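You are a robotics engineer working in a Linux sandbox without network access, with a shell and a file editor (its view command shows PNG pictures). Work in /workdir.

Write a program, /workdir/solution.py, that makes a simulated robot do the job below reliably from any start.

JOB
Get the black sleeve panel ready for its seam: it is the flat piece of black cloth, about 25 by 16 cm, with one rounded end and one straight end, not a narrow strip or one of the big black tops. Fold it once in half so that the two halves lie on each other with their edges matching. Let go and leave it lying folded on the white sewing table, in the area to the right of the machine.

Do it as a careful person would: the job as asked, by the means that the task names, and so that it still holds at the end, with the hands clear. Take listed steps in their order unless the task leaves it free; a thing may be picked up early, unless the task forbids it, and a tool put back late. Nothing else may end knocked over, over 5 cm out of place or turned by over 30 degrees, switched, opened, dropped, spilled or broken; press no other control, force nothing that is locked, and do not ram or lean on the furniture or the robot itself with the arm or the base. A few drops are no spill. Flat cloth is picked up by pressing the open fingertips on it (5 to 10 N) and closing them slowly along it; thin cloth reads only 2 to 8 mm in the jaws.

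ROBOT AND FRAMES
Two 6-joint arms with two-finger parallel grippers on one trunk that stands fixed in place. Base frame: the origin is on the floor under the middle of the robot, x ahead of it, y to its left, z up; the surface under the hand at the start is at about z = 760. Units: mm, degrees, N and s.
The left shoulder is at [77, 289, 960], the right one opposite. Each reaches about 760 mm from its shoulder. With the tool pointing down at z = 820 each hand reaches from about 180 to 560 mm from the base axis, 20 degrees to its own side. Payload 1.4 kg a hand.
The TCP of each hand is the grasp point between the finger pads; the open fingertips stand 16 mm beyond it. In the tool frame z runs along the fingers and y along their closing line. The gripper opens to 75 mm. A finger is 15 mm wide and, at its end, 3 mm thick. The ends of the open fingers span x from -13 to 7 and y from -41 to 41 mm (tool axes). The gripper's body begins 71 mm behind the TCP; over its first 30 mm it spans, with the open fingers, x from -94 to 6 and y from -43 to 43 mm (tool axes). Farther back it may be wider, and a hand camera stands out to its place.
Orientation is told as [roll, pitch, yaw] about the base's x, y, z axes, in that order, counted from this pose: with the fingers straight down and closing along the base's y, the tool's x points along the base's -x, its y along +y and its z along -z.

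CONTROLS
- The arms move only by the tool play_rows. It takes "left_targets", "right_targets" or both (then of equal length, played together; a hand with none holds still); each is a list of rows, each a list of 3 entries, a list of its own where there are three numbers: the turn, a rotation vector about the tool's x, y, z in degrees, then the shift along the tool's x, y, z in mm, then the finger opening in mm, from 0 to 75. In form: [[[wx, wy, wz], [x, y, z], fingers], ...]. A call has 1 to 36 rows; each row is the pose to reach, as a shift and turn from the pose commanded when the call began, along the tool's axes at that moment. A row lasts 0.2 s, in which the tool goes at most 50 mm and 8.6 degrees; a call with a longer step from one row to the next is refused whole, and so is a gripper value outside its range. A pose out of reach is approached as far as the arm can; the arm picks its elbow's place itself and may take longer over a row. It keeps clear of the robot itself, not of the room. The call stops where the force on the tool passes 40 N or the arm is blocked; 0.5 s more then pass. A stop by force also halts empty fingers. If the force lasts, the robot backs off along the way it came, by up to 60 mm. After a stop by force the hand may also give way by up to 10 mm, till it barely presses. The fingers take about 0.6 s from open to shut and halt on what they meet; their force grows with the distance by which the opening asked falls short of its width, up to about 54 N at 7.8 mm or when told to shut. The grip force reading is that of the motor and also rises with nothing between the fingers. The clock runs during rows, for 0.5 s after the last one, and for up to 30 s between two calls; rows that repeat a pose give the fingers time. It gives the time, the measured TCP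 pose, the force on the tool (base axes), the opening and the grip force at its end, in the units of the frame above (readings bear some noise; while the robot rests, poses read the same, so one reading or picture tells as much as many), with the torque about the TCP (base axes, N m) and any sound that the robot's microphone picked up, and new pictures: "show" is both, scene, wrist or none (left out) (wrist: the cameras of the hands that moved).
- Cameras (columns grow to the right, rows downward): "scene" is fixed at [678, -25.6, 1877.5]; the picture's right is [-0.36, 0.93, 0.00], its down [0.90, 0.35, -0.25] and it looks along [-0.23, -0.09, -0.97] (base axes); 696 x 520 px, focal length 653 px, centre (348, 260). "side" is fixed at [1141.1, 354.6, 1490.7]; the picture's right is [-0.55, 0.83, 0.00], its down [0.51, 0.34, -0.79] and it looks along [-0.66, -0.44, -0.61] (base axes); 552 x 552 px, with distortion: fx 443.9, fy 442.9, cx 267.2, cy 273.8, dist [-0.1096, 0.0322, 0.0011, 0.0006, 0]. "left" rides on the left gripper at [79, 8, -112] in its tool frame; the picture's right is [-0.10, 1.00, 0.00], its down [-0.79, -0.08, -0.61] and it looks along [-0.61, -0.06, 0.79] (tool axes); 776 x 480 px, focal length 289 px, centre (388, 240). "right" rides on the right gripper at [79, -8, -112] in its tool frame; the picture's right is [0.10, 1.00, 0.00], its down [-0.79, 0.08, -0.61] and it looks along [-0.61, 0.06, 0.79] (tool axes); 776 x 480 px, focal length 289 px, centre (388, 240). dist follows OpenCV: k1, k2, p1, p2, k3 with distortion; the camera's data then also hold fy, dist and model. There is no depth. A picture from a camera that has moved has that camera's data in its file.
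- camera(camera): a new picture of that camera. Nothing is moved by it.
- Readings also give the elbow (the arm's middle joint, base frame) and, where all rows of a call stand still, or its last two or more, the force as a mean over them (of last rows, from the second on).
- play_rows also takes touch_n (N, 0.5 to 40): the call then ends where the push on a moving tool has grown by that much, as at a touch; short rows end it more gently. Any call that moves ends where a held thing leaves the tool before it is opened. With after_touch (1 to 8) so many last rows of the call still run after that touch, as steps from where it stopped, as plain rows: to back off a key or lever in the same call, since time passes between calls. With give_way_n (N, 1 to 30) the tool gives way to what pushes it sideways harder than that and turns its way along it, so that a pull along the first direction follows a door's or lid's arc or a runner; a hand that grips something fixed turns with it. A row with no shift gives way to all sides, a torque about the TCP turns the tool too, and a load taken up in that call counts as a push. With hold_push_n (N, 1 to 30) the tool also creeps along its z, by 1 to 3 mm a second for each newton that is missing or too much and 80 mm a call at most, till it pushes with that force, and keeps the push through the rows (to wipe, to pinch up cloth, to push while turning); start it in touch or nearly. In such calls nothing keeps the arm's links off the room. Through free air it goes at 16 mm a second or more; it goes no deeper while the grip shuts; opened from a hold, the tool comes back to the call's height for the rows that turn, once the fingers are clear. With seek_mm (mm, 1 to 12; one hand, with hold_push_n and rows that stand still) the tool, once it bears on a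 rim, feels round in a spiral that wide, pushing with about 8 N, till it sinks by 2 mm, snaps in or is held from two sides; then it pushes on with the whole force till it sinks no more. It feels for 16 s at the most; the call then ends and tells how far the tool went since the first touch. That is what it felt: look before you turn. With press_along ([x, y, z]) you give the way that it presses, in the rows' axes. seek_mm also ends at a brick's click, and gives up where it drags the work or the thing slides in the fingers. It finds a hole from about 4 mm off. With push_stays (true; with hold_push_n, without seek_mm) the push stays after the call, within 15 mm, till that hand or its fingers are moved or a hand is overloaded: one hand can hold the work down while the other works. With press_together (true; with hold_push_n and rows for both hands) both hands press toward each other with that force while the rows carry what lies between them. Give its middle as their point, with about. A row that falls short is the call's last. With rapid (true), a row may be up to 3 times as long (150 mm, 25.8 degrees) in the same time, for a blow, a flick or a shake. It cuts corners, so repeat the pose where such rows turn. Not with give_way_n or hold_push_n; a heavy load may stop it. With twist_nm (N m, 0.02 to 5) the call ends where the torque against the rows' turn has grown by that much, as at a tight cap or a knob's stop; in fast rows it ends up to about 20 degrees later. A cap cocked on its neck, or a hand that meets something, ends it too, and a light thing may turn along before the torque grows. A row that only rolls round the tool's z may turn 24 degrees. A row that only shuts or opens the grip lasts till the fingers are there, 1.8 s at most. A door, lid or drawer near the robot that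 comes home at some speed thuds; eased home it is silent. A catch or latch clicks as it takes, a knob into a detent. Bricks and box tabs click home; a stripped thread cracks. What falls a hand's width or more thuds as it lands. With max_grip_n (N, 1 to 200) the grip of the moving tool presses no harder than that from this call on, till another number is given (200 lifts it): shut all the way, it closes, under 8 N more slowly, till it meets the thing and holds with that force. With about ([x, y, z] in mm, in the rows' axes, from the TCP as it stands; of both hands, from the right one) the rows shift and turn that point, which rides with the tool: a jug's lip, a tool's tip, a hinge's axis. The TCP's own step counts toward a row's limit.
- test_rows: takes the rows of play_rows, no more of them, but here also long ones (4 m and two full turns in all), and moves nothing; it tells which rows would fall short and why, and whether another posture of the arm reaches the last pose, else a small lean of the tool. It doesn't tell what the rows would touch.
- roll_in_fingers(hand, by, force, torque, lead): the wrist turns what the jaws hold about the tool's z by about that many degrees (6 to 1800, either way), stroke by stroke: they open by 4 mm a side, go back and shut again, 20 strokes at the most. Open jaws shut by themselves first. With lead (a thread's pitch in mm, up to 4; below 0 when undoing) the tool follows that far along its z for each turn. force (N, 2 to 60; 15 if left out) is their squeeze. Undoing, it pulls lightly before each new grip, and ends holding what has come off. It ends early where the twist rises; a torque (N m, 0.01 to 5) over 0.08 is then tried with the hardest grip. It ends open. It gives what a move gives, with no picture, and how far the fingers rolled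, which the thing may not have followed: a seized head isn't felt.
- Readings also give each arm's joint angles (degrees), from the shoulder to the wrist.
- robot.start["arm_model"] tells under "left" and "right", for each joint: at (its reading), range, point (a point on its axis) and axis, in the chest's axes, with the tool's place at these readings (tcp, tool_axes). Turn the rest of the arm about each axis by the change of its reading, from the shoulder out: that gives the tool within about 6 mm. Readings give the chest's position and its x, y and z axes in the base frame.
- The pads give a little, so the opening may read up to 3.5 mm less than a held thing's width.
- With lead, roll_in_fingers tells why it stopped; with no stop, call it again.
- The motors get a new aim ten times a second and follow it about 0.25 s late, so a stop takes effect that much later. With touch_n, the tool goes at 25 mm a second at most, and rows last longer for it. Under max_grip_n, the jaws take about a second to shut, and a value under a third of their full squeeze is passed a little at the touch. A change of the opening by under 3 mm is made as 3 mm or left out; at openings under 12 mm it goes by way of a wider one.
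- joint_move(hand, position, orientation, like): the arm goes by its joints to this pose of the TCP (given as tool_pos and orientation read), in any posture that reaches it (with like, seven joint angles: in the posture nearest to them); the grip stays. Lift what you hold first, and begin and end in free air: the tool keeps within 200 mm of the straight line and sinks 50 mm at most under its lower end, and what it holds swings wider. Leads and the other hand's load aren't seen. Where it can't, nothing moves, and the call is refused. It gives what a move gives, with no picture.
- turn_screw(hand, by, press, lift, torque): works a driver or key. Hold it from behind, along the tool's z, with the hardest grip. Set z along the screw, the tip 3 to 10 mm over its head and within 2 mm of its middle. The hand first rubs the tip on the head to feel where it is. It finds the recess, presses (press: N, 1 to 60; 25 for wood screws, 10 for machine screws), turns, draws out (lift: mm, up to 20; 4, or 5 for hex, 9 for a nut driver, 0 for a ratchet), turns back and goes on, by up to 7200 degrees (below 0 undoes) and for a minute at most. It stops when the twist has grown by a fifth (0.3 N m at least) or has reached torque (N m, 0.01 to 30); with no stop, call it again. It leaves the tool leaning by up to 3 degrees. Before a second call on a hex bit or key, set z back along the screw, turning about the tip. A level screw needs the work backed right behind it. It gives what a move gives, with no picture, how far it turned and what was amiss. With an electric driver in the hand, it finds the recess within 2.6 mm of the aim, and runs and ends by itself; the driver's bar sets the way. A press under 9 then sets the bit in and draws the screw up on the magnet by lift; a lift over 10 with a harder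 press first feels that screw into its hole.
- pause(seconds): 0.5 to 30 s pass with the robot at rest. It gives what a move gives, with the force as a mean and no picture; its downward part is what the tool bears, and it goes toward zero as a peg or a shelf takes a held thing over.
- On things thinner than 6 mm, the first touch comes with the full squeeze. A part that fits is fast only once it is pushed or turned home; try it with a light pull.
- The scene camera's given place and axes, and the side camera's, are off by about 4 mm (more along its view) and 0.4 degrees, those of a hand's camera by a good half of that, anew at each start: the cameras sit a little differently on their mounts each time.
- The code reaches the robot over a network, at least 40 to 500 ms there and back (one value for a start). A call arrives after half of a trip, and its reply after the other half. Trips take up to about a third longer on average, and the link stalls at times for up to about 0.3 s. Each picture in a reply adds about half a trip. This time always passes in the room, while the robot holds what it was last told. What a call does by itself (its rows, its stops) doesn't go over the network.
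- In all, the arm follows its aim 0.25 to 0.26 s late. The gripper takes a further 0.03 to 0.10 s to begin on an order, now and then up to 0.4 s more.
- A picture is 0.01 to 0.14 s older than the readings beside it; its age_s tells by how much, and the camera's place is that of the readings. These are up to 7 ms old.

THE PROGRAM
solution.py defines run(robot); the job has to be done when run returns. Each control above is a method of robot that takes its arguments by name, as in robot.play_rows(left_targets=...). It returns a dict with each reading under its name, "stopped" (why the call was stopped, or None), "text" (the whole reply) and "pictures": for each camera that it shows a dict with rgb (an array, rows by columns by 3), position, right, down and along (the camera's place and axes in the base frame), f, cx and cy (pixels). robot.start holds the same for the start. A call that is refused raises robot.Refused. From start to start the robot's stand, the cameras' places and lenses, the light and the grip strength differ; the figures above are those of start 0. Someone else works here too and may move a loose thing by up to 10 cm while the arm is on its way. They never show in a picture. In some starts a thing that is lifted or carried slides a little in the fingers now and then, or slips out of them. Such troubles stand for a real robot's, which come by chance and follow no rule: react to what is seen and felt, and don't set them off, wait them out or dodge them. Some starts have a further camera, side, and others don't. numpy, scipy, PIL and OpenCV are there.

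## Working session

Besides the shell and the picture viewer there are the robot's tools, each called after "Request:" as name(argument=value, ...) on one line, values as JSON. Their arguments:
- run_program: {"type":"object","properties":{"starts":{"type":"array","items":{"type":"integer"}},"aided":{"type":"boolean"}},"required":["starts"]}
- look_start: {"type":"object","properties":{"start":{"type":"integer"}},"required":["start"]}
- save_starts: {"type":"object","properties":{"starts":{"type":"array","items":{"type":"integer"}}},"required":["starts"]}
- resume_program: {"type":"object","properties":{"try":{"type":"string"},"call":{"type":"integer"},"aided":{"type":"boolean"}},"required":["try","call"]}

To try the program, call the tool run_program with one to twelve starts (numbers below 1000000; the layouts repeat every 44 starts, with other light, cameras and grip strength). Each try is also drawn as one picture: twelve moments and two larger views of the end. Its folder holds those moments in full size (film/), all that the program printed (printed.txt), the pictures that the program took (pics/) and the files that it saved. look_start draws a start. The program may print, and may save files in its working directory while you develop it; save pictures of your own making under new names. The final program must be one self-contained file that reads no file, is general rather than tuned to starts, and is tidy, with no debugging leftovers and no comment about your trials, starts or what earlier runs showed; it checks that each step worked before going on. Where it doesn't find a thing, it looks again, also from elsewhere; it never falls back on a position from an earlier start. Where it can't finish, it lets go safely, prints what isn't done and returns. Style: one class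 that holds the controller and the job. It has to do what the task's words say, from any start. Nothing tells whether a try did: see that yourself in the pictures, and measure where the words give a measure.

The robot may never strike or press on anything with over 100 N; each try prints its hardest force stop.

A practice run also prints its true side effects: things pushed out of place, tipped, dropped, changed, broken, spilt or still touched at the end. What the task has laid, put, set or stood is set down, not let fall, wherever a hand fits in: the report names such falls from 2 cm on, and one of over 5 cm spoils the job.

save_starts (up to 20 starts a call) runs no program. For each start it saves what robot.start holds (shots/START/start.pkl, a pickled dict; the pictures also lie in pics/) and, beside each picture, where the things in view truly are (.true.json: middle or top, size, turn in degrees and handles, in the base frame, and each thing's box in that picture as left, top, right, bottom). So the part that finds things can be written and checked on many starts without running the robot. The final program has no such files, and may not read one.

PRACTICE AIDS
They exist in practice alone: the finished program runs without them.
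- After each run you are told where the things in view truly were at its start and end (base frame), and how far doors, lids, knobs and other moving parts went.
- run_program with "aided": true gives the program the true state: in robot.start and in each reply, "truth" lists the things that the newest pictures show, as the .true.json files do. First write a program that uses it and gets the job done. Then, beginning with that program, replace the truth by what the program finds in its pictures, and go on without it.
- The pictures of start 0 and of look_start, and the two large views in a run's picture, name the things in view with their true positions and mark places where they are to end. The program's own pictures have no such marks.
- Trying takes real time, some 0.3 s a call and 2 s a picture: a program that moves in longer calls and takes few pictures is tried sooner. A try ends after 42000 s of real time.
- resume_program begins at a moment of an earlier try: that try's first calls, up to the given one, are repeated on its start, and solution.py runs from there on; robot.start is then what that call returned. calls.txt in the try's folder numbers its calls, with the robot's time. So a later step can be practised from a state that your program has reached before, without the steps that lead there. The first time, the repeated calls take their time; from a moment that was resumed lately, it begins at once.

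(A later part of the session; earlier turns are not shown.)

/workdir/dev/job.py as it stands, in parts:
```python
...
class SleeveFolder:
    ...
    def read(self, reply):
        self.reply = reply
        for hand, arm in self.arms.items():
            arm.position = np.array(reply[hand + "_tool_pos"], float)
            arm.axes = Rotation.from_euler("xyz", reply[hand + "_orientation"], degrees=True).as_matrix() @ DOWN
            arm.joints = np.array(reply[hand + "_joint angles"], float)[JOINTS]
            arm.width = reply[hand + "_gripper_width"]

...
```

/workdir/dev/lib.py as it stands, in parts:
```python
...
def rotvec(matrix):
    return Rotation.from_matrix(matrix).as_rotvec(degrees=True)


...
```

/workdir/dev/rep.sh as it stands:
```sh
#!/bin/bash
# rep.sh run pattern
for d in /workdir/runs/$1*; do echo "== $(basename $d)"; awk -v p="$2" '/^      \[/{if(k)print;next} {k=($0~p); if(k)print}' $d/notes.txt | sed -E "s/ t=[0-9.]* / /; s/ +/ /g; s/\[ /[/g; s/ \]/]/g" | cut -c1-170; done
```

Request:
run_program(starts=[0,28,29,30], aided=true)

```text
start 0: the program ran to its end; ended at 46 s after 20 calls; force stops 0; side effects: none; picture: runs/011_start0/film.png
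truly, at the start (base frame, mm): cut sleeve panel middle [430.0, -70.0, 761.0], its own corners [[364.0, -182.0, 761.0], [495.0, -181.0, 761.0], [509.0, -7.0, 761.0], [356.0, 0.0, 761.0]], 100% lying open; sewing table wing top [570.0, -70.0, 760.0], turned -90.0 degrees; feather trim middle [438.0, 230.0, 761.0], its own corners [[420.0, 359.0, 761.0], [420.0, 101.0, 761.0], [450.0, 99.0, 761.0], [450.0, 361.0, 761.0]], 100% lying open; feather trim middle [508.0, 225.0, 761.0], its own corners [[495.0, 351.0, 761.0], [500.0, 98.0, 761.0], [530.0, 102.0, 761.0], [525.0, 349.0, 761.0]], 100% lying open; handwheel middle [515.0, 408.0, 910.0], turned to 0.0 degrees (shut 0.0, open 360.0); lint brush middle [630.0, 157.0, 765.0], turned -82.0 degrees; empty bobbin middle [594.0, 330.0, 768.0], turned -90.0 degrees; bobbin middle [624.0, 296.0, 768.0], turned -90.0 degrees; bobbin tray middle [610.0, 330.0, 767.0], turned -90.0 degrees; empty bobbin middle [594.0, 364.0, 768.0], turned -90.0 degrees; reverse lever middle [431.0, 500.0, 816.0], turned to -0.0 degrees (shut 0.0, open 24.0); bobbin middle [627.0, 360.0, 768.0], turned -90.0 degrees
truly, at the end (base frame, mm): cut sleeve panel middle [454.0, -77.0, 763.0], its own corners [[424.0, -187.0, 761.0], [432.0, -184.0, 769.0], [425.0, -14.0, 769.0], [423.0, -6.0, 761.0]], 54% lying open; sewing table wing top [570.0, -70.0, 760.0], turned -90.0 degrees; handwheel middle [515.0, 408.0, 910.0], turned to 0.0 degrees (shut 0.0, open 360.0); feather trim middle [438.0, 230.0, 761.0], its own corners [[420.0, 359.0, 761.0], [420.0, 101.0, 761.0], [450.0, 99.0, 761.0], [450.0, 361.0, 761.0]], 100% lying open; iron heat dial middle [575.0, -470.0, 848.0], turned to 0.0 degrees (shut 0.0, open 270.0); iron middle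 [560.0, -470.0, 845.0], turned 0.0 degrees; silicone iron rest middle [560.0, -470.0, 764.0], turned -90.0 degrees; feather trim middle [508.0, 225.0, 761.0], its own corners [[495.0, 351.0, 761.0], [500.0, 98.0, 761.0], [530.0, 102.0, 761.0], [525.0, 349.0, 761.0]], 100% lying open; empty bobbin middle [594.0, 364.0, 768.0], turned -90.0 degrees; empty bobbin middle [594.0, 330.0, 768.0], turned -90.0 degrees
truly, parts that move: handwheel turns from 0 (shut) to 360 (open) degrees: 0 at the start, 0 to 0 on the way, 0 at the end; reverse lever turns from 0 (shut) to 24 (open) degrees: -0 at the start, -0 to -0 on the way, -0 at the end; iron heat dial turns from 0 (shut) to 270 (open) degrees: 0 at the start, 0 to 0 on the way, 0 at the end; side table isolator turns from 0 (shut) to 90 (open) degrees: 90 at the start, 90 to 90 on the way, 90 at the end
The sleeve panel lies folded in half on the table.

start 28: the program ran to its end; ended at 229 s after 75 calls; force stops 0; side effects: none; picture: runs/011_start28/film.png
truly, at the start (base frame, mm): cut sleeve panel middle [480.0, -20.0, 761.0], its own corners [[414.0, -132.0, 761.0], [545.0, -131.0, 761.0], [559.0, 43.0, 761.0], [406.0, 51.0, 761.0]], 100% lying open; sewing table wing top [620.0, -20.0, 760.0], turned -90.0 degrees; feather trim middle [488.0, 280.0, 761.0], its own corners [[470.0, 409.0, 761.0], [470.0, 151.0, 761.0], [500.0, 149.0, 761.0], [500.0, 411.0, 761.0]], 100% lying open; feather trim middle [558.0, 275.0, 761.0], its own corners [[545.0, 401.0, 761.0], [550.0, 148.0, 761.0], [580.0, 152.0, 761.0], [575.0, 399.0, 761.0]], 100% lying open; lint brush middle [680.0, 207.0, 765.0], turned -82.0 degrees; handwheel middle [565.0, 458.0, 910.0], turned to 0.0 degrees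 (shut 0.0, open 360.0); empty bobbin middle [644.0, 380.0, 768.0], turned -90.0 degrees; bobbin middle [674.0, 346.0, 768.0], turned -90.0 degrees; bobbin tray middle [660.0, 380.0, 767.0], turned -90.0 degrees; empty bobbin middle [644.0, 414.0, 768.0], turned -90.0 degrees; bobbin middle [677.0, 410.0, 768.0], turned -90.0 degrees
truly, at the end (base frame, mm): cut sleeve panel middle [560.0, -24.0, 762.0], its own corners [[516.0, -142.0, 761.0], [631.0, -123.0, 761.0], [613.0, 48.0, 762.0], [479.0, 34.0, 761.0]], 99% lying open; sewing table wing top [620.0, -20.0, 760.0], turned -90.0 degrees; handwheel middle [565.0, 458.0, 910.0], turned to 0.0 degrees (shut 0.0, open 360.0); feather trim middle [488.0, 280.0, 761.0], its own corners [[470.0, 409.0, 761.0], [470.0, 151.0, 761.0], [500.0, 149.0, 761.0], [500.0, 411.0, 761.0]], 100% lying open; iron heat dial middle [625.0, -420.0, 848.0], turned to 0.0 degrees (shut 0.0, open 270.0); feather trim middle [558.0, 275.0, 761.0], its own corners [[545.0, 401.0, 761.0], [550.0, 148.0, 761.0], [580.0, 152.0, 761.0], [575.0, 399.0, 761.0]], 100% lying open; silicone iron rest middle [610.0, -420.0, 764.0], turned -90.0 degrees; iron middle [610.0, -420.0, 845.0], turned 0.0 degrees
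truly, parts that move: handwheel turns from 0 (shut) to 360 (open) degrees: 0 at the start, 0 to 0 on the way, 0 at the end; iron heat dial turns from 0 (shut) to 270 (open) degrees: 0 at the start, 0 to 0 on the way, 0 at the end; side table isolator turns from 0 (shut) to 90 (open) degrees: 90 at the start, 90 to 90 on the way, 90 at the end
Not done: the sleeve panel is not folded in half (the panel was not seen where it was expected).

start 29: the program ran to its end; ended at 270 s after 88 calls; force stops 0; side effects: none; picture: runs/011_start29/film.png
truly, at the start (base frame, mm): cut sleeve panel middle [430.0, -20.0, 761.0], its own corners [[364.0, -132.0, 761.0], [495.0, -131.0, 761.0], [509.0, 43.0, 761.0], [356.0, 50.0, 761.0]], 100% lying open; sewing table wing top [570.0, -20.0, 760.0], turned -90.0 degrees; feather trim middle [438.0, 280.0, 761.0], its own corners [[420.0, 409.0, 761.0], [420.0, 151.0, 761.0], [450.0, 149.0, 761.0], [450.0, 411.0, 761.0]], 100% lying open; feather trim middle [508.0, 275.0, 761.0], its own corners [[495.0, 401.0, 761.0], [500.0, 148.0, 761.0], [530.0, 152.0, 761.0], [525.0, 399.0, 761.0]], 100% lying open; lint brush middle [630.0, 207.0, 765.0], turned -82.0 degrees; handwheel middle [515.0, 458.0, 910.0], turned to 0.0 degrees (shut 0.0, open 360.0); empty bobbin middle [594.0, 380.0, 768.0], turned -90.0 degrees; bobbin middle [624.0, 346.0, 768.0], turned -90.0 degrees; bobbin tray middle [610.0, 380.0, 767.0], turned -90.0 degrees; empty bobbin middle [594.0, 414.0, 768.0], turned -90.0 degrees; bobbin middle [627.0, 410.0, 768.0], turned -90.0 degrees; power switch middle [451.0, 542.0, 936.0], turned to 14.0 degrees (shut -14.0, open 14.0); reverse lever middle [431.0, 550.0, 816.0], turned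 to -0.0 degrees (shut 0.0, open 24.0); iron heat dial middle [575.0, -420.0, 848.0], turned to 0.0 degrees (shut 0.0, open 270.0); sewing machine plug middle [776.0, 240.0, 812.0], turned -90.0 degrees; side table isolator middle [777.0, 131.0, 812.0], turned to 90.0 degrees (shut 0.0, open 90.0)
truly, at the end (base frame, mm): cut sleeve panel middle [418.0, -3.0, 767.0], its own corners [[330.0, -80.0, 762.0], [447.0, -87.0, 761.0], [479.0, 53.0, 769.0], [418.0, -21.0, 772.0]], 62% lying open; sewing table wing top [570.0, -20.0, 760.0], turned -90.0 degrees; power switch middle [451.0, 542.0, 936.0], turned to 14.0 degrees (shut -14.0, open 14.0); reverse lever middle [431.0, 550.0, 816.0], turned to -0.0 degrees (shut 0.0, open 24.0); needle lamp button middle [452.0, 576.0, 936.0], slid to -0.0 (shut 0.0, open 3.0); stitch length dial middle [453.0, 570.0, 858.0], turned to 0.0 degrees (shut -90.0, open 90.0); sew button middle [452.0, 605.0, 936.0], slid to -0.0 (shut 0.0, open 3.0); handwheel middle [515.0, 458.0, 910.0], turned to 0.0 degrees (shut 0.0, open 360.0); feather trim middle [438.0, 280.0, 761.0], its own corners [[420.0, 409.0, 761.0], [420.0, 151.0, 761.0], [450.0, 149.0, 761.0], [450.0, 411.0, 761.0]], 100% lying open; bobbin winder latch middle [520.0, 570.0, 993.0], turned to 0.0 degrees (shut 0.0, open 26.0); winder spindle middle [515.0, 600.0, 985.0], turned to 0.0 degrees (shut 0.0, open 360.0); feather trim middle [508.0, 275.0, 761.0], its own corners [[495.0, 401.0, 761.0], [500.0, 148.0, 761.0], [530.0, 152.0, 761.0], [525.0, 399.0, 761.0]], 100% lying open; iron heat dial middle [575.0, -420.0, 848.0], turned to 0.0 degrees (shut 0.0, open 270.0); iron middle [560.0, -420.0, 845.0], turned 0.0 degrees; silicone iron rest middle [560.0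, -420.0, 764.0], turned -90.0 degrees; empty bobbin middle [594.0, 414.0, 768.0], turned -90.0 degrees
truly, parts that move: handwheel turns from 0 (shut) to 360 (open) degrees: 0 at the start, 0 to 0 on the way, 0 at the end; power switch turns from -14 (shut) to 14 (open) degrees: 14 at the start, 14 to 14 on the way, 14 at the end; reverse lever turns from 0 (shut) to 24 (open) degrees: -0 at the start, -0 to -0 on the way, -0 at the end; iron heat dial turns from 0 (shut) to 270 (open) degrees: 0 at the start, 0 to 0 on the way, 0 at the end; side table isolator turns from 0 (shut) to 90 (open) degrees: 90 at the start, 90 to 90 on the way, 90 at the end; needle lamp button slides from 0 (shut) to 3 (open) mm: -0 at the start, -0 to -0 on the way, -0 at the end; stitch length dial turns from -90 (shut) to 90 (open) degrees: 0 at the start, 0 to 0 on the way, 0 at the end; sew button slides from 0 (shut) to 3 (open) mm: -0 at the start, -0 to -0 on the way, -0 at the end
Not done: the sleeve panel is not folded in half (the panel was not seen where it was expected).

start 30: the program ran to its end; ended at 93 s after 32 calls; force stops 0; side effects: none; picture: runs/011_start30/film.png
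truly, at the start (base frame, mm): cut sleeve panel middle [430.0, -70.0, 761.0], its own corners [[364.0, -182.0, 761.0], [495.0, -181.0, 761.0], [509.0, -7.0, 761.0], [356.0, 0.0, 761.0]], 100% lying open; sewing table wing top [570.0, -70.0, 760.0], turned -90.0 degrees; feather trim middle [438.0, 230.0, 761.0], its own corners [[420.0, 359.0, 761.0], [420.0, 101.0, 761.0], [450.0, 99.0, 761.0], [450.0, 361.0, 761.0]], 100% lying open; feather trim middle [508.0, 225.0, 761.0], its own corners [[495.0, 351.0, 761.0], [500.0, 98.0, 761.0], [530.0, 102.0, 761.0], [525.0, 349.0, 761.0]], 100% lying open; handwheel middle [515.0, 408.0, 910.0], turned to 0.0 degrees (shut 0.0, open 360.0); power switch middle [451.0, 492.0, 936.0], turned to 14.0 degrees (shut -14.0, open 14.0)
truly, at the end (base frame, mm): cut sleeve panel middle [451.0, -76.0, 763.0], its own corners [[423.0, -186.0, 761.0], [433.0, -182.0, 769.0], [419.0, -14.0, 769.0], [418.0, -5.0, 761.0]], 56% lying open; sewing table wing top [570.0, -70.0, 760.0], turned -90.0 degrees; handwheel middle [515.0, 408.0, 910.0], turned to 0.0 degrees (shut 0.0, open 360.0); feather trim middle [438.0, 230.0, 761.0], its own corners [[420.0, 359.0, 761.0], [420.0, 101.0, 761.0], [450.0, 99.0, 761.0], [450.0, 361.0, 761.0]], 100% lying open; iron heat dial middle [575.0, -470.0, 848.0], turned to 0.0 degrees (shut 0.0, open 270.0); iron middle [560.0, -470.0, 845.0], turned 0.0 degrees; silicone iron rest middle [560.0, -470.0, 764.0], turned -90.0 degrees; feather trim middle [508.0, 225.0, 761.0], its own corners [[495.0, 351.0, 761.0], [500.0, 98.0, 761.0], [530.0, 102.0, 761.0], [525.0, 349.0, 761.0]], 100% lying open; empty bobbin middle [594.0, 364.0, 768.0], turned -90.0 degrees; empty bobbin middle [594.0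, 330.0, 768.0], turned -90.0 degrees
truly, parts that move: handwheel turns from 0 (shut) to 360 (open) degrees: 0 at the start, 0 to 0 on the way, 0 at the end; power switch turns from -14 (shut) to 14 (open) degrees: 14 at the start, 14 to 14 on the way, 14 at the end; reverse lever turns from 0 (shut) to 24 (open) degrees: -0 at the start, -0 to -0 on the way, -0 at the end; stitch length dial turns from -90 (shut) to 90 (open) degrees: 0 at the start, 0 to 0 on the way, 0 at the end; bobbin winder latch turns from 0 (shut) to 26 (open) degrees: 0 at the start, 0 to 0 on the way, 0 at the end; iron heat dial turns from 0 (shut) to 270 (open) degrees: 0 at the start, 0 to 0 on the way, 0 at the end; side table isolator turns from 0 (shut) to 90 (open) degrees: 90 at the start, 90 to 90 on the way, 90 at the end
The sleeve panel lies folded in half on the table.
```

```bash
cd /workdir/dev; ./rep.sh 011_start28 '.' | head -150
```

```text
== 011_start28
#1 survey.park |l [199.6 433.5 927.8] Fz 1 w 75.0 g 0 |r [194.1 -428.7 927.2] Fz -2 w 75.0 g 0
 [[414,-132,1],[545,-131,1],[559,43,1],[406,51,1]] top 1 open 1.0
 SURVEY flat [0.5 480.3 -25.1] area 1.0 lying 1.0
#2 fold.sight |l [480.5 70.4 872.7] Fz -1 w 28.3 g 0 |r [483.1 -164.7 868.5] Fz -1 w 28.6 g 0
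 still True
 cal True n 271 share 1.00 rms 0.19 sur 1
 cal True n 253 share 1.00 rms 0.18 sur 2
#3 fold.sight |l [501.2 25.5 815.1] Fz 1 w 28.3 g 0 |r [502.4 -119.5 811.9] Fz 2 w 28.6 g 0
 cal True n 255 share 1.00 rms 0.36 sur 2
 cal True n 236 share 1.00 rms 0.27 sur 4
#4 fold.sight |l [547.6 26.6 807.4] Fz 1 w 28.3 g 0 |r [537. -119.5 807.6] Fz -0 w 28.6 g 0
 cal True n 284 share 1.00 rms 0.29 sur 5
 cal True n 225 share 1.00 rms 0.28 sur 6
#5 pinch.sight |l [548.8 26.7 770.1] Fz 0 w 28.3 g 0 |r [538.7 -120.6 769.1] Fz 0 w 28.6 g 0
 cal True n 299 share 1.00 rms 0.33 sur 2
 cal True n 195 share 0.99 rms 0.30 sur 2
#6 pinch.press |l [548.4 26.5 760.9] Fz 9 w 28.1 g 0 |r [538.1 -121.1 762.1] Fz 11 w 28.3 g 0
 [[414,-132,1],[545,-131,1],[559,43,1],[406,50,1]] top 1 open 1.0
#7 pinch.fingers |l [547.8 25.8 761.2] Fz 10 w 1.9 g 56 |r [537.4 -119.9 762.3] Fz 11 w 1.7 g 57
 [[429,-132,1],[543,-124,6],[549,42,2],[419,49,1]] top 11 open 0.96
#8 c.carry |l [549.1 25.1 792.3] Fz -1 w 1.9 g 56 |r [536.5 -119.4 785.1] Fz -3 w 1.7 g 56
 [[433,-130,1],[540,-125,26],[550,42,30],[427,51,1]] top 39 open 0.91
#9 c.carry |l [547.6 24.4 842.3] Fz -2 w 1.9 g 56 |r [548.5 -119.6 829.6] Fz 0 w 1.7 g 57
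 [[481,-133,1],[553,-127,72],[549,42,80],[472,48,1]] top 88 open 0.62
INJECT (3, ['left'])
#10 c.fingers |l [548.1 24.7 842.8] Fz 1 w 13.9 g 0 |r [548. -119.6 829.2] Fz -0 w 1.7 g 56
 [[465,-151,18],[553,-126,72],[618,-3,1],[477,28,1]] top 77 open 0.85
#11 fold.c |l [547.4 25.5 866.6] Fz -2 w 13.9 g 0 |r [548. -119.6 829.3] Fz -1 w 1.7 g 56
#12 c.fingers |l [549. 25.2 872.1] Fz 0 w 0.0 g 16 |r [548. -119.6 829.3] Fz -0 w 1.7 g 56
#13 fold |l [549.1 25.2 872.3] Fz 0 w 0.0 g 16 |r [601.8 -118.9 777.7] Fz 1 w 1.7 g 56
 [[505,-162,1],[605,-124,23],[619,11,2],[475,16,1]] top 27 open 0.94
SETBACK injected
#14 let_go.let_go |l [549.1 25.2 872.2] Fz -0 w 0.0 g 16 |r [602.5 -118.4 776.1] Fz 2 w 1.7 g 56
 [[505,-162,1],[606,-123,21],[619,11,2],[475,16,1]] top 25 open 0.94
#15 let_go.fingers |l [548.8 24.7 872.3] Fz 0 w 27.9 g 0 |r [602.3 -117.9 776.] Fz 2 w 27.7 g 0
 [[500,-163,1],[617,-123,1],[619,11,2],[475,16,1]] top 22 open 0.97
#16 survey.park |l [548.8 24.7 872.3] Fz -2 w 27.9 g 0 |r [603.3 -117.5 848.7] Fz -2 w 27.7 g 0
 [[488,-165,1],[611,-154,3],[619,11,2],[475,16,1]] top 11 open 1.0
#17 survey.park |l [195.5 425.4 929.5] Fz -2 w 27.9 g 0 |r [198.7 -427.9 929.7] Fz 0 w 27.7 g 0
 SURVEY flat [1.8 549.6 -55.8] area 0.949 lying 0.85
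#18 slide.sight |l [512.4 -13.3 870.3] Fz 1 w 19.9 g 0 |r [516.2 -145.6 869.2] Fz -2 w 19.7 g 0
 still True
 cal True n 177 share 0.99 rms 0.47 sur 0
 cal True n 226 share 0.98 rms 0.35 sur 0
#19 slide.sight |l [511.1 -11.3 801.3] Fz -1 w 19.9 g 0 |r [515.5 -146.6 803.6] Fz 2 w 19.7 g 0
 cal True n 150 share 0.97 rms 0.62 sur 1
 cal True n 168 share 0.98 rms 0.56 sur 0
#20 slide |l [510.3 -9.7 764.3] Fz 0 w 19.9 g 0 |r [513.4 -147.4 763.9] Fz 1 w 19.7 g 0
#21 slide.press |l [432.1 16.3 761.9] Fz 1 w 19.9 g 0 |r [433.8 -112.9 763.4] Fz 4 w 19.5 g 0
 [[408,-130,1],[533,-127,3],[543,39,3],[398,45,1]] top 11 open 1.0
#22 slide |l [431.9 17.2 781.6] Fz -3 w 19.9 g 0 |r [434.1 -113.6 783.] Fz -2 w 19.7 g 0
 [[404,-133,1],[528,-124,4],[536,42,3],[392,49,1]] top 10 open 1.0
#23 survey.park |l [431.8 16.9 856.6] Fz -2 w 19.9 g 0 |r [435. -113.4 859.8] Fz -2 w 19.7 g 0
#24 survey.park |l [194.6 426. 928.1] Fz -2 w 19.9 g 0 |r [194.3 -427.2 928.9] Fz 1 w 19.7 g 0
 SURVEY flat [1.3 465.7 -25.1] area 0.956 lying 0.87
#25 fold.sight |l [466.8 67.6 870.4] Fz -2 w 27.9 g 0 |r [471.1 -163.1 871.] Fz -2 w 27.7 g 0
 still True
 cal True n 238 share 1.00 rms 0.37 sur 0
 cal True n 205 share 1.00 rms 0.22 sur 0
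#26 fold.sight |l [486.9 25. 814.3] Fz 1 w 27.9 g 0 |r [489.8 -118.5 812.7] Fz 2 w 27.7 g 0
 cal True n 192 share 0.99 rms 0.72 sur 2
 cal True n 178 share 0.97 rms 0.53 sur 1
#27 fold.sight |l [526.5 27.9 805.9] Fz -0 w 27.9 g 0 |r [516.4 -120. 806.3] Fz -0 w 27.7 g 0
 cal True n 220 share 0.97 rms 0.45 sur 4
 cal True n 183 share 0.99 rms 0.30 sur 2
#28 pinch.sight |l [529.3 27.8 769.7] Fz 1 w 27.9 g 0 |r [518. -118.3 768.8] Fz 1 w 27.7 g 0
 cal True n 225 share 0.96 rms 0.50 sur 1
 cal True n 163 share 0.98 rms 0.33 sur 1
#29 pinch.press |l [528. 27.3 760.5] Fz 9 w 27.9 g 0 |r [517.7 -118.5 761.6] Fz 10 w 27.5 g 0
 [[404,-133,1],[528,-124,4],[537,43,2],[392,48,1]] top 10 open 1.0
#30 pinch.fingers |l [527.7 26.7 760.5] Fz 10 w 1.9 g 56 |r [516.6 -118.1 761.9] Fz 10 w 1.9 g 56
 [[426,-139,1],[518,-123,3],[530,42,3],[401,41,1]] top 11 open 0.91
#31 c.carry |l [527.7 25.9 785.9] Fz -3 w 1.9 g 56 |r [516.1 -116.7 785.6] Fz -3 w 1.9 g 56
 [[417,-132,1],[517,-123,25],[529,42,25],[403,48,1]] top 33 open 0.89
#32 c.carry |l [509.9 31.5 756.3] Fz 23 w 1.7 g 56 |r [541.2 -109.7 811.3] Fz -1 w 1.9 g 56
 [[459,-136,1],[541,-114,52],[517,45,4],[433,43,1]] top 59 open 0.75
#33 c.carry stopped in row 7 (left hand): the arm was blocked; the commanded pose |l [514.8 24.7 763.3] Fz 4 w 1.7 g 56 |r [537. -105.9 813.5] Fz -1 w 1.9 g 56
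 [[458,-138,1],[537,-111,54],[518,41,4],[435,41,1]] top 61 open 0.74
#34 fold |l [604.6 29.6 767.5] Fz 2 w 1.7 g 56 |r [605.8 -119.8 779.5] Fz 2 w 1.7 g 56
 [[513,-141,1],[605,-126,21],[604,43,9],[487,38,1]] top 28 open 0.85
SETBACK the cloth did not stay in the fingers
#35 let_go.let_go |l [600.1 29.6 767.8] Fz -0 w 1.7 g 56 |r [605.7 -119.3 779.3] Fz 1 w 1.7 g 56
 [[514,-139,1],[605,-125,21],[600,44,9],[488,39,1]] top 28 open 0.84
#36 let_go.let_go |l [600.1 29.5 767.9] Fz -1 w 1.7 g 56 |r [606.5 -119.1 774.9] Fz 2 w 1.7 g 56
 [[515,-139,1],[606,-125,17],[600,44,9],[488,39,1]] top 24 open 0.84
#37 let_go.fingers |l [602. 29.9 769.3] Fz -0 w 27.7 g 0 |r [606.7 -119.9 774.2] Fz 1 w 27.7 g 0
 [[515,-142,1],[630,-124,1],[609,45,15],[482,36,1]] top 23 open 0.97
#38 survey.park |l [597.3 33.4 826.9] Fz -4 w 27.7 g 0 |r [610.8 -120.9 850.8] Fz -2 w 27.7 g 0
 [[516,-142,1],[631,-123,1],[613,48,2],[479,34,1]] top 11 open 0.99
#39 survey.park |l [192.4 425.7 938.5] Fz -1 w 27.7 g 0 |r [196.4 -427. 930.2] Fz -0 w 27.7 g 0
 SURVEY flat [9.6 562. -28.] area 0.918 lying 0.69
#40 slide.sight |l [517.9 9.2 858.6] Fz 0 w 19.7 g 0 |r [554. -120.7 860.6] Fz 1 w 19.7 g 0
 still True
 cal True n 109 share 0.99 rms 0.26 sur 0
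 cal True n 176 share 0.99 rms 0.24 sur 2
#41 slide.sight |l [512.7 15.1 786.8] Fz -0 w 19.7 g 0 |r [548. -122.1 816.4] Fz -2 w 19.7 g 0
 cal True n 102 share 0.99 rms 0.36 sur 1
 cal False None
SETBACK the panel was not seen where it was expected
#42 survey.park |l [510.2 16.6 866.9] Fz -2 w 19.7 g 0 |r [539.7 -123.4 861.2] Fz 1 w 19.7 g 0
#43 survey.park |l [195.1 429.6 939.6] Fz -2 w 19.7 g 0 |r [197.2 -429.1 929.4] Fz -1 w 19.7 g 0
 SURVEY flat [9.7 562. -28.] area 0.918 lying 0.69
#44 slide.sight |l [520.2 8.6 858.8] Fz 2 w 19.7 g 0 |r [539.6 -124.9 863.] Fz 0 w 19.7 g 0
 cal True n 106 share 0.99 rms 0.27 sur 1
 cal True n 177 share 0.99 rms 0.28 sur 2
#45 slide.sight |l [513.5 15.4 788.6] Fz -0 w 19.7 g 0 |r [541.7 -125.1 806.8] Fz -1 w 19.7 g 0
 cal True n 100 share 0.99 rms 0.38 sur 5
 cal False None
SETBACK the panel was not seen where it was expected
#46 survey.park |l [512.1 17.5 868.] Fz -1 w 19.7 g 0 |r [519. -129.3 848.9] Fz 0 w 19.7 g 0
#47 survey.park |l [195. 428.9 937.1] Fz -3 w 19.7 g 0 |r [201.2 -431.4 930.] Fz 1 w 19.7 g 0
 SURVEY flat [9.6 562. -28.] area 0.918 lying 0.69
#48 slide.sight |l [517.9 11.8 855.6] Fz -2 w 19.7 g 0 |r [538.8 -125.8 859.] Fz -0 w 19.7 g 0
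 cal True n 105 share 0.99 rms 0.27 sur 1
 cal True n 173 share 0.99 rms 0.25 sur 3
#49 slide.sight |l [512.8 16. 788.5] Fz -0 w 19.7 g 0 |r [540.8 -124.7 810.6] Fz 0 w 19.7 g 0
 cal True n 101 share 0.99 rms 0.36 sur 5
 cal False None
SETBACK the panel was not seen where it was expected
#50 survey.park |l [510.7 17.9 867.9] Fz -2 w 19.7 g 0 |r [515.1 -130.3 843.5] Fz -1 w 19.7 g 0
#51 survey.park |l [198. 431.7 937.2] Fz 1 w 19.7 g 0 |r [200.6 -431.1 930.] Fz 2 w 19.7 g 0
 SURVEY flat [9.7 562. -28.] area 0.918 lying 0.69
#52 slide.sight |l [517.4 10. 857.7] Fz -2 w 19.7 g 0 |r [539. -124.1 860.6] Fz 0 w 19.7 g 0
 cal True n 108 share 0.99 rms 0.24 sur 1
 cal True n 176 share 0.99 rms 0.25 sur 2
#53 slide.sight |l [512.1 15.1 788.6] Fz -0 w 19.7 g 0 |r [539.8 -124.9 806.7] Fz -1 w 19.7 g 0
 cal True n 99 share 0.99 rms 0.39 sur 4
 cal False None
SETBACK the panel was not seen where it was expected
#54 survey.park |l [508.7 18.2 865.5] Fz -1 w 19.7 g 0 |r [519.4 -129.4 844.1] Fz -1 w 19.7 g 0
#55 survey.park |l [196.9 430.6 937.6] Fz -0 w 19.7 g 0 |r [199.6 -430.5 929.1] Fz 1 w 19.7 g 0
 SURVEY flat [9.6 562. -28.] area 0.918 lying 0.69
#56 slide.sight |l [518.8 8.6 857.7] Fz -1 w 19.7 g 0 |r [538.9 -125. 853.5] Fz 1 w 19.7 g 0
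 cal True n 105 share 0.99 rms 0.25 sur 1
 cal True n 171 share 0.99 rms 0.27 sur 2
#57 slide.sight |l [513.8 13.6 788.6] Fz -1 w 19.7 g 0 |r [542.9 -124.9 805.9] Fz -1 w 19.7 g 0
 cal True n 96 share 0.99 rms 0.39 sur 5
 cal False None
SETBACK the panel was not seen where it was expected
#58 survey.park |l [513.3 14.1 870.1] Fz -2 w 19.7 g 0 |r [529.1 -127.4 853.] Fz 1 w 19.7 g 0
#59 survey.park |l [194.4 428.3 936.6] Fz -1 w 19.7 g 0 |r [199.7 -429.1 930.5] Fz 2 w 19.7 g 0
 SURVEY flat [9.6 562. -28.] area 0.918 lying 0.69
#60 slide.sight |l [519.8 11.4 858.5] Fz 2 w 19.7 g 0 |r [539.9 -125.4 860.] Fz 0 w 19.7 g 0
 cal True n 109 share 0.99 rms 0.25 sur 1
 cal True n 174 share 0.99 rms 0.24 sur 2
#61 slide.sight |l [513.1 15.3 788.4] Fz -1 w 19.7 g 0 |r [545.1 -124.4 813.3] Fz 0 w 19.7 g 0
 cal True n 100 share 0.99 rms 0.36 sur 3
 cal False None
SETBACK the panel was not seen where it was expected
```

View /workdir/runs/011_start28/film.png

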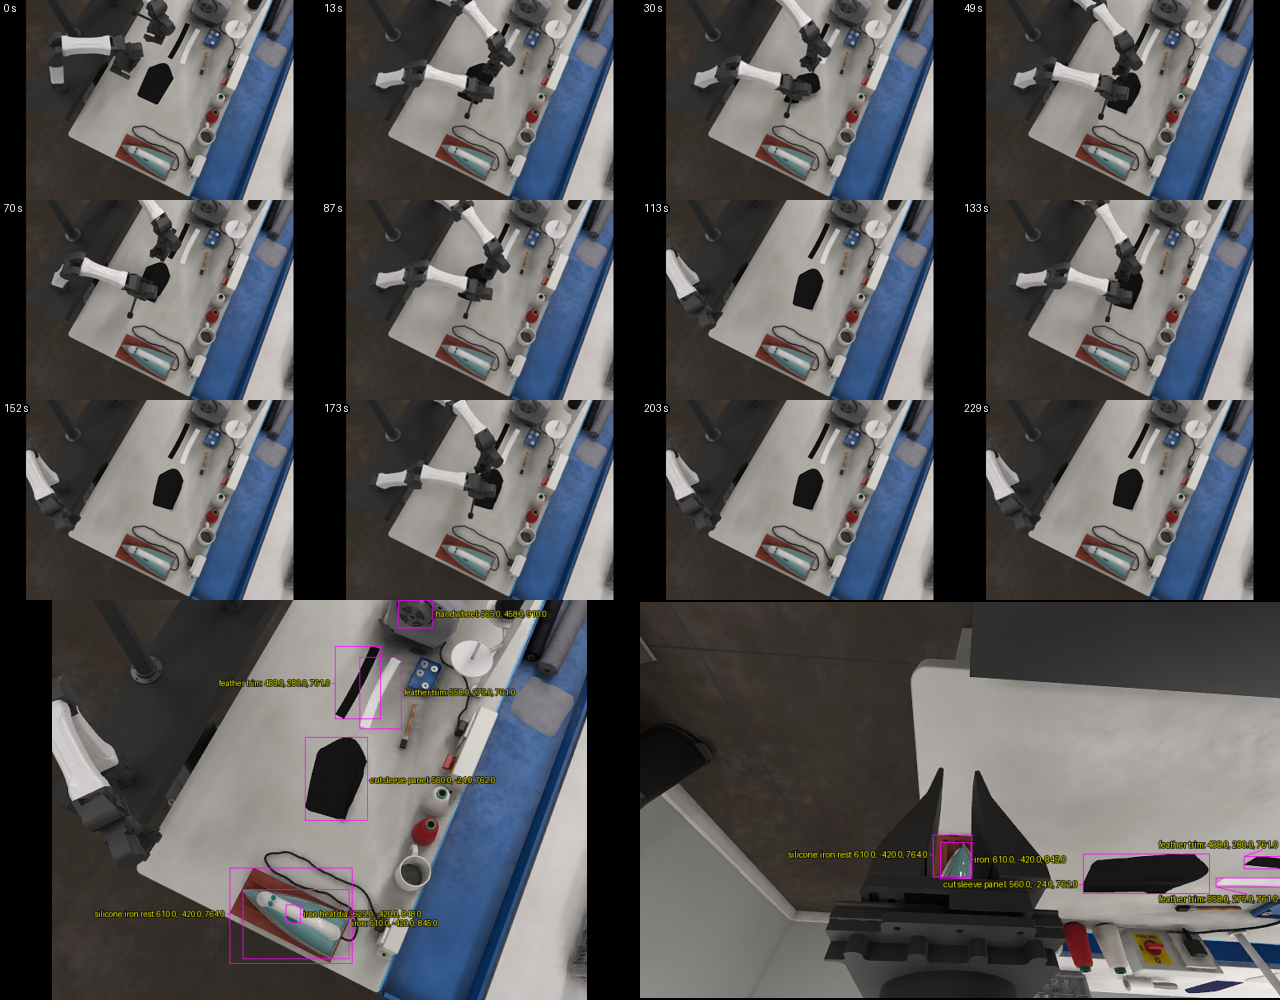

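```bash
cd /workdir/dev; cat > t11.py <<'E'
import pickle,sys,numpy as np
exec(open('lib.py').read())
np.set_printoptions(precision=1,suppress=True,linewidth=200)
st,L=pickle.load(open(f'/workdir/runs/{sys.argv[1]}/log.pkl','rb'))
for i in map(int,sys.argv[2:]):
    tag,r,arms,s=L[i-1]
    print('#',i,tag); print(r['text'][:1500])
    for h,a in arms.items():
        print(h,'cmd',a['command'][0],'read',a['position'],'rot err',rotvec(a['command'][1]@a['axes'].T),'joints',a['joints'])
E
python3 t11.py 011_start28 9 31 32 33 41; cat ../runs/011_start28/calls.txt | sed -n 30,35p | cut -c1-600; ls ../runs/011_start28/film ../runs/011_start28/pics | head -80
```

```text
# 9 c.carry
clock: 26.9
left_tool_pos: [547.4, 33.5, 859.2]
left_orientation: [12.3, -34.8, -98.3]
left_wrist_force: [6.0, -2.4, -1.6]
left_torque: [0.06, 0.13, 0.02]
left_gripper_width: 1.9
left_gripper_force: 56.3
left_joint angles: [24.0, 51.1, 0.0, 62.0, 43.0, 61.4, -64.2]
left_elbow: [266.2, 208.0, 1125.9]
right_tool_pos: [548.2, -119.2, 840.5]
right_orientation: [-8.3, -23.7, 95.1]
right_wrist_force: [6.2, 1.8, 0.3]
right_torque: [-0.02, 0.09, 0.0]
right_gripper_width: 1.7
right_gripper_force: 56.6
right_joint angles: [18.1, 50.8, 0.0, 63.5, 51.3, 69.2, -72.5]
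right_elbow: [272.9, -230.0, 1127.0]
left joints allow a turn about the tool's z of: [50.0, -190.0]
right joints allow a turn about the tool's z of: [200.0, -40.0]
chest position: [0.2, 0.0, 959.9]
chest axes: [[1.0, 0.0, 0.0], [0.0, 1.0, 0.0], [0.0, 0.0, 1.0]]
left cmd [550.5  32.8 866.4] read [547.4  33.5 859.2] rot err [-0.  -1.5  0.1] joints [ 24.   51.1  62.   43.   61.4 -64.2]
right cmd [ 550.7 -118.   848.2] read [ 548.2 -119.2  840.5] rot err [-0.2 -1.2 -0.1] joints [ 18.1  50.8  63.5  51.3  69.2 -72.5]
# 31 c.carry
clock: 86.8
left_tool_pos: [530.2, 32.6, 803.3]
left_orientation: [-2.7, -25.9, -89.0]
left_wrist_force: [-0.1, 0.5, -2.6]
left_torque: [-0.03, -0.02, 0.03]
left_gripper_width: 1.9
left_gripper_force: 55.6
left_joint angles: [26.1, 69.3, 0.0, 36.3, 64.4, 65.8, -61.3]
left_elbow: [300.0, 181.9, 1053.0]
right_tool_pos: [518.3, -116.4, 798.8]
right_orientation: [5.7, -24.4, 90.2]
right_wrist_force: [0.4, 0.6, -2.8]
right_torque: [0.03, 0.02, -0.02]
right_gripper_width: 1.9
right_gripper_force: 55.9
right_joint angles: [18.1, 60.4, 0.0, 54.5, 63.1, 65.0, -72.9]
right_elbow: [297.3, -222.2, 1089.9]
left joints allow a turn about the tool's z of: [50.0, -10.0]
right joints allow a turn about the tool's z of: [200.0, -40.0]
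chest position: [0.2, 0.0, 959.9]
chest axes: [[1.0, 0.0, 0.0], [0.0, 1.0, 0.0], [0.0, 0.0, 1.0]]
left cmd [533.   32.  812.7] read [530.2  32.6 803.3] rot err [-0.3 -0.9  0.1] joints [ 26.1  69.3  36.3  64.4  65.8 -61.3]
right cmd [ 522.1 -116.6  809.1] read [ 518.3 -116.4  798.8] rot err [ 0.1 -1.2 -0.1] joints [ 18.1  60.4  54.5  63.1  65.  -72.9]
# 32 c.carry
clock: 94.8
left_tool_pos: [513.0, 37.8, 773.3]
left_orientation: [-5.3, -25.1, -90.0]
left_wrist_force: [-1.5, -0.4, 23.2]
left_torque: [0.01, -0.1, -0.03]
left_gripper_width: 1.7
left_gripper_force: 56.1
left_joint angles: [26.3, 68.3, 0.0, 45.0, 60.0, 65.2, -63.4]
left_elbow: [297.9, 182.0, 1056.9]
right_tool_pos: [541.8, -109.8, 823.7]
right_orientation: [-2.0, -25.0, 94.0]
right_wrist_force: [6.0, 3.2, -1.1]
right_torque: [0.01, 0.06, 0.06]
right_gripper_width: 1.9
right_gripper_force: 56.5
right_joint angles: [18.4, 57.5, 0.0, 54.3, 59.4, 66.4, -73.3]
right_elbow: [290.1, -222.9, 1101.9]
left joints allow a turn about the tool's z of: [50.0, -50.0]
right joints allow a turn about the tool's z of: [70.0, -40.0]
chest position: [-0.1, 0.0, 959.9]
chest axes: [[1.0, 0.0, 0.0004], [0.0, 1.0, 0.0], [-0.0004, 0.0, 1.0]]
left cmd [453.   79.7 683.1] read [513.   37.8 773.3] rot err [10.3 13.2 -0.3] joints [ 26.3  68.3  45.   60.   65.2 -63.4]
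right cmd [ 549.  -120.   835.3] read [ 541.8 -109.8  823.7] rot err [-1.2 -2.3 -0.7] joints [ 18.4  57.5  54.3  59.4  66.4 -73.3]
# 33 c.carry
clock: 96.8
left_tool_pos: [518.0, 31.8, 780.4]
left_orientation: [-5.1, -27.6, -90.0]
left_wrist_force: [-1.9, 0.8, 3.7]
left_torque: [-0.03, 0.03, 0.03]
left_gripper_width: 1.7
left_gripper_force: 56.1
left_joint angles: [26.0, 68.7, 0.0, 43.1, 60.3, 63.0, -63.4]
left_elbow: [298.9, 183.0, 1056.0]
right_tool_pos: [537.7, -106.2, 825.7]
right_orientation: [-2.2, -25.8, 94.6]
right_wrist_force: [-3.9, -1.7, -0.6]
right_torque: [0.05, 0.02, 0.02]
right_gripper_width: 1.9
right_gripper_force: 56.2
right_joint angles: [18.7, 56.2, 0.0, 56.4, 58.2, 65.7, -73.3]
right_elbow: [287.2, -223.0, 1106.9]
left joints allow a turn about the tool's z of: [50.0, -30.0]
right joints allow a turn about the tool's z of: [200.0, -40.0]
chest position: [0.1, 0.0, 959.9]
chest axes: [[1.0, 0.0, 0.0001], [0.0, 1.0, 0.0], [-0.0001, 0.0, 1.0]]
stops so far: 1
stopped in row 7 (left hand): the arm was blocked; the commanded pose is now the measured one
left cmd [518.   31.8 780.4] read [518.   31.8 780.4] rot err [0. 0. 0.] joints [ 26.   68.7  43.1  60.3  63.  -63.4]
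right cmd [ 537.7 -106.2  825.7] read [ 537.7 -106.2  825.7] rot err [0. 0. 0.] joints [ 18.7  56.2  56.4  58.2  65.7 -73.3]
# 41 slide.sight
clock: 120.3
left_tool_pos: [511.4, 19.0, 805.9]
left_orientation: [-0.5, -23.2, -82.1]
left_wrist_force: [7.2, -3.6, -0.3]
left_torque: [0.03, 0.01, 0.01]
left_gripper_width: 19.7
left_gripper_force: 0.1
left_joint angles: [29.6, 60.6, 0.0, 52.6, 52.4, 71.5, -50.2]
left_elbow: [276.9, 176.2, 1089.9]
right_tool_pos: [526.5, -127.1, 808.8]
right_orientation: [4.6, -23.3, 98.5]
right_wrist_force: [-12.2, -2.7, -2.0]
right_torque: [0.03, 0.03, -0.02]
right_gripper_width: 19.7
right_gripper_force: 0.1
right_joint angles: [17.3, 63.7, 0.0, 45.7, 71.9, 66.4, -82.4]
right_elbow: [305.0, -224.0, 1077.2]
left joints allow a turn about the tool's z of: [60.0, -170.0]
right joints allow a turn about the tool's z of: [20.0, -30.0]
chest position: [0.2, 0.0, 959.9]
chest axes: [[1.0, 0.0, 0.0], [0.0, 1.0, 0.0], [0.0, 0.0, 1.0]]
stops so far: 1
left cmd [518.1  13.8 828.3] read [511.4  19.  805.9] rot err [-2.9 -2.2  0.1] joints [ 29.6  60.6  52.6  52.4  71.5 -50.2]
right cmd [ 521.2 -124.   801.7] read [ 526.5 -127.1  808.8] rot err [0.1 1.6 0.9] joints [ 17.3  63.7  45.7  71.9  66.4 -82.4]
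30 83.1 s play_rows
31 86.8 s play_rows
32 94.8 s play_rows
33 96.8 s play_rows
34 103.3 s play_rows
35 104.6 s play_rows
../runs/011_start28/film:
00_0s.png
01_13s.png
02_30s.png
03_49s.png
04_70s.png
05_87s.png
06_113s.png
07_133s.png
08_152s.png
09_173s.png
10_203s.png
11_229s.png

../runs/011_start28/pics:
000_left.json
000_left.png
000_right.json
000_right.png
000_scene.json
000_scene.png
000_side.json
000_side.png
001_scene.json
001_scene.png
002_left.json
002_left.png
002_right.json
002_right.png
002_scene.json
002_scene.png
003_left.json
003_left.png
003_right.json
003_right.png
004_left.json
004_left.png
004_right.json
004_right.png
006_left.json
006_left.png
006_right.json
006_right.png
022_scene.json
022_scene.png
023_left.json
023_left.png
023_right.json
023_right.png
023_scene.json
023_scene.png
024_left.json
024_left.png
024_right.json
024_right.png
030_scene.json
030_scene.png
031_left.json
031_left.png
031_right.json
031_right.png
031_scene.json
031_scene.png
032_left.json
032_left.png
032_right.json
032_right.png
033_left.json
033_left.png
033_right.json
033_right.png
035_left.json
035_left.png
035_right.json
035_right.png
051_scene.json
051_scene.png
052_left.json
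052_left.png
052_right.json
```

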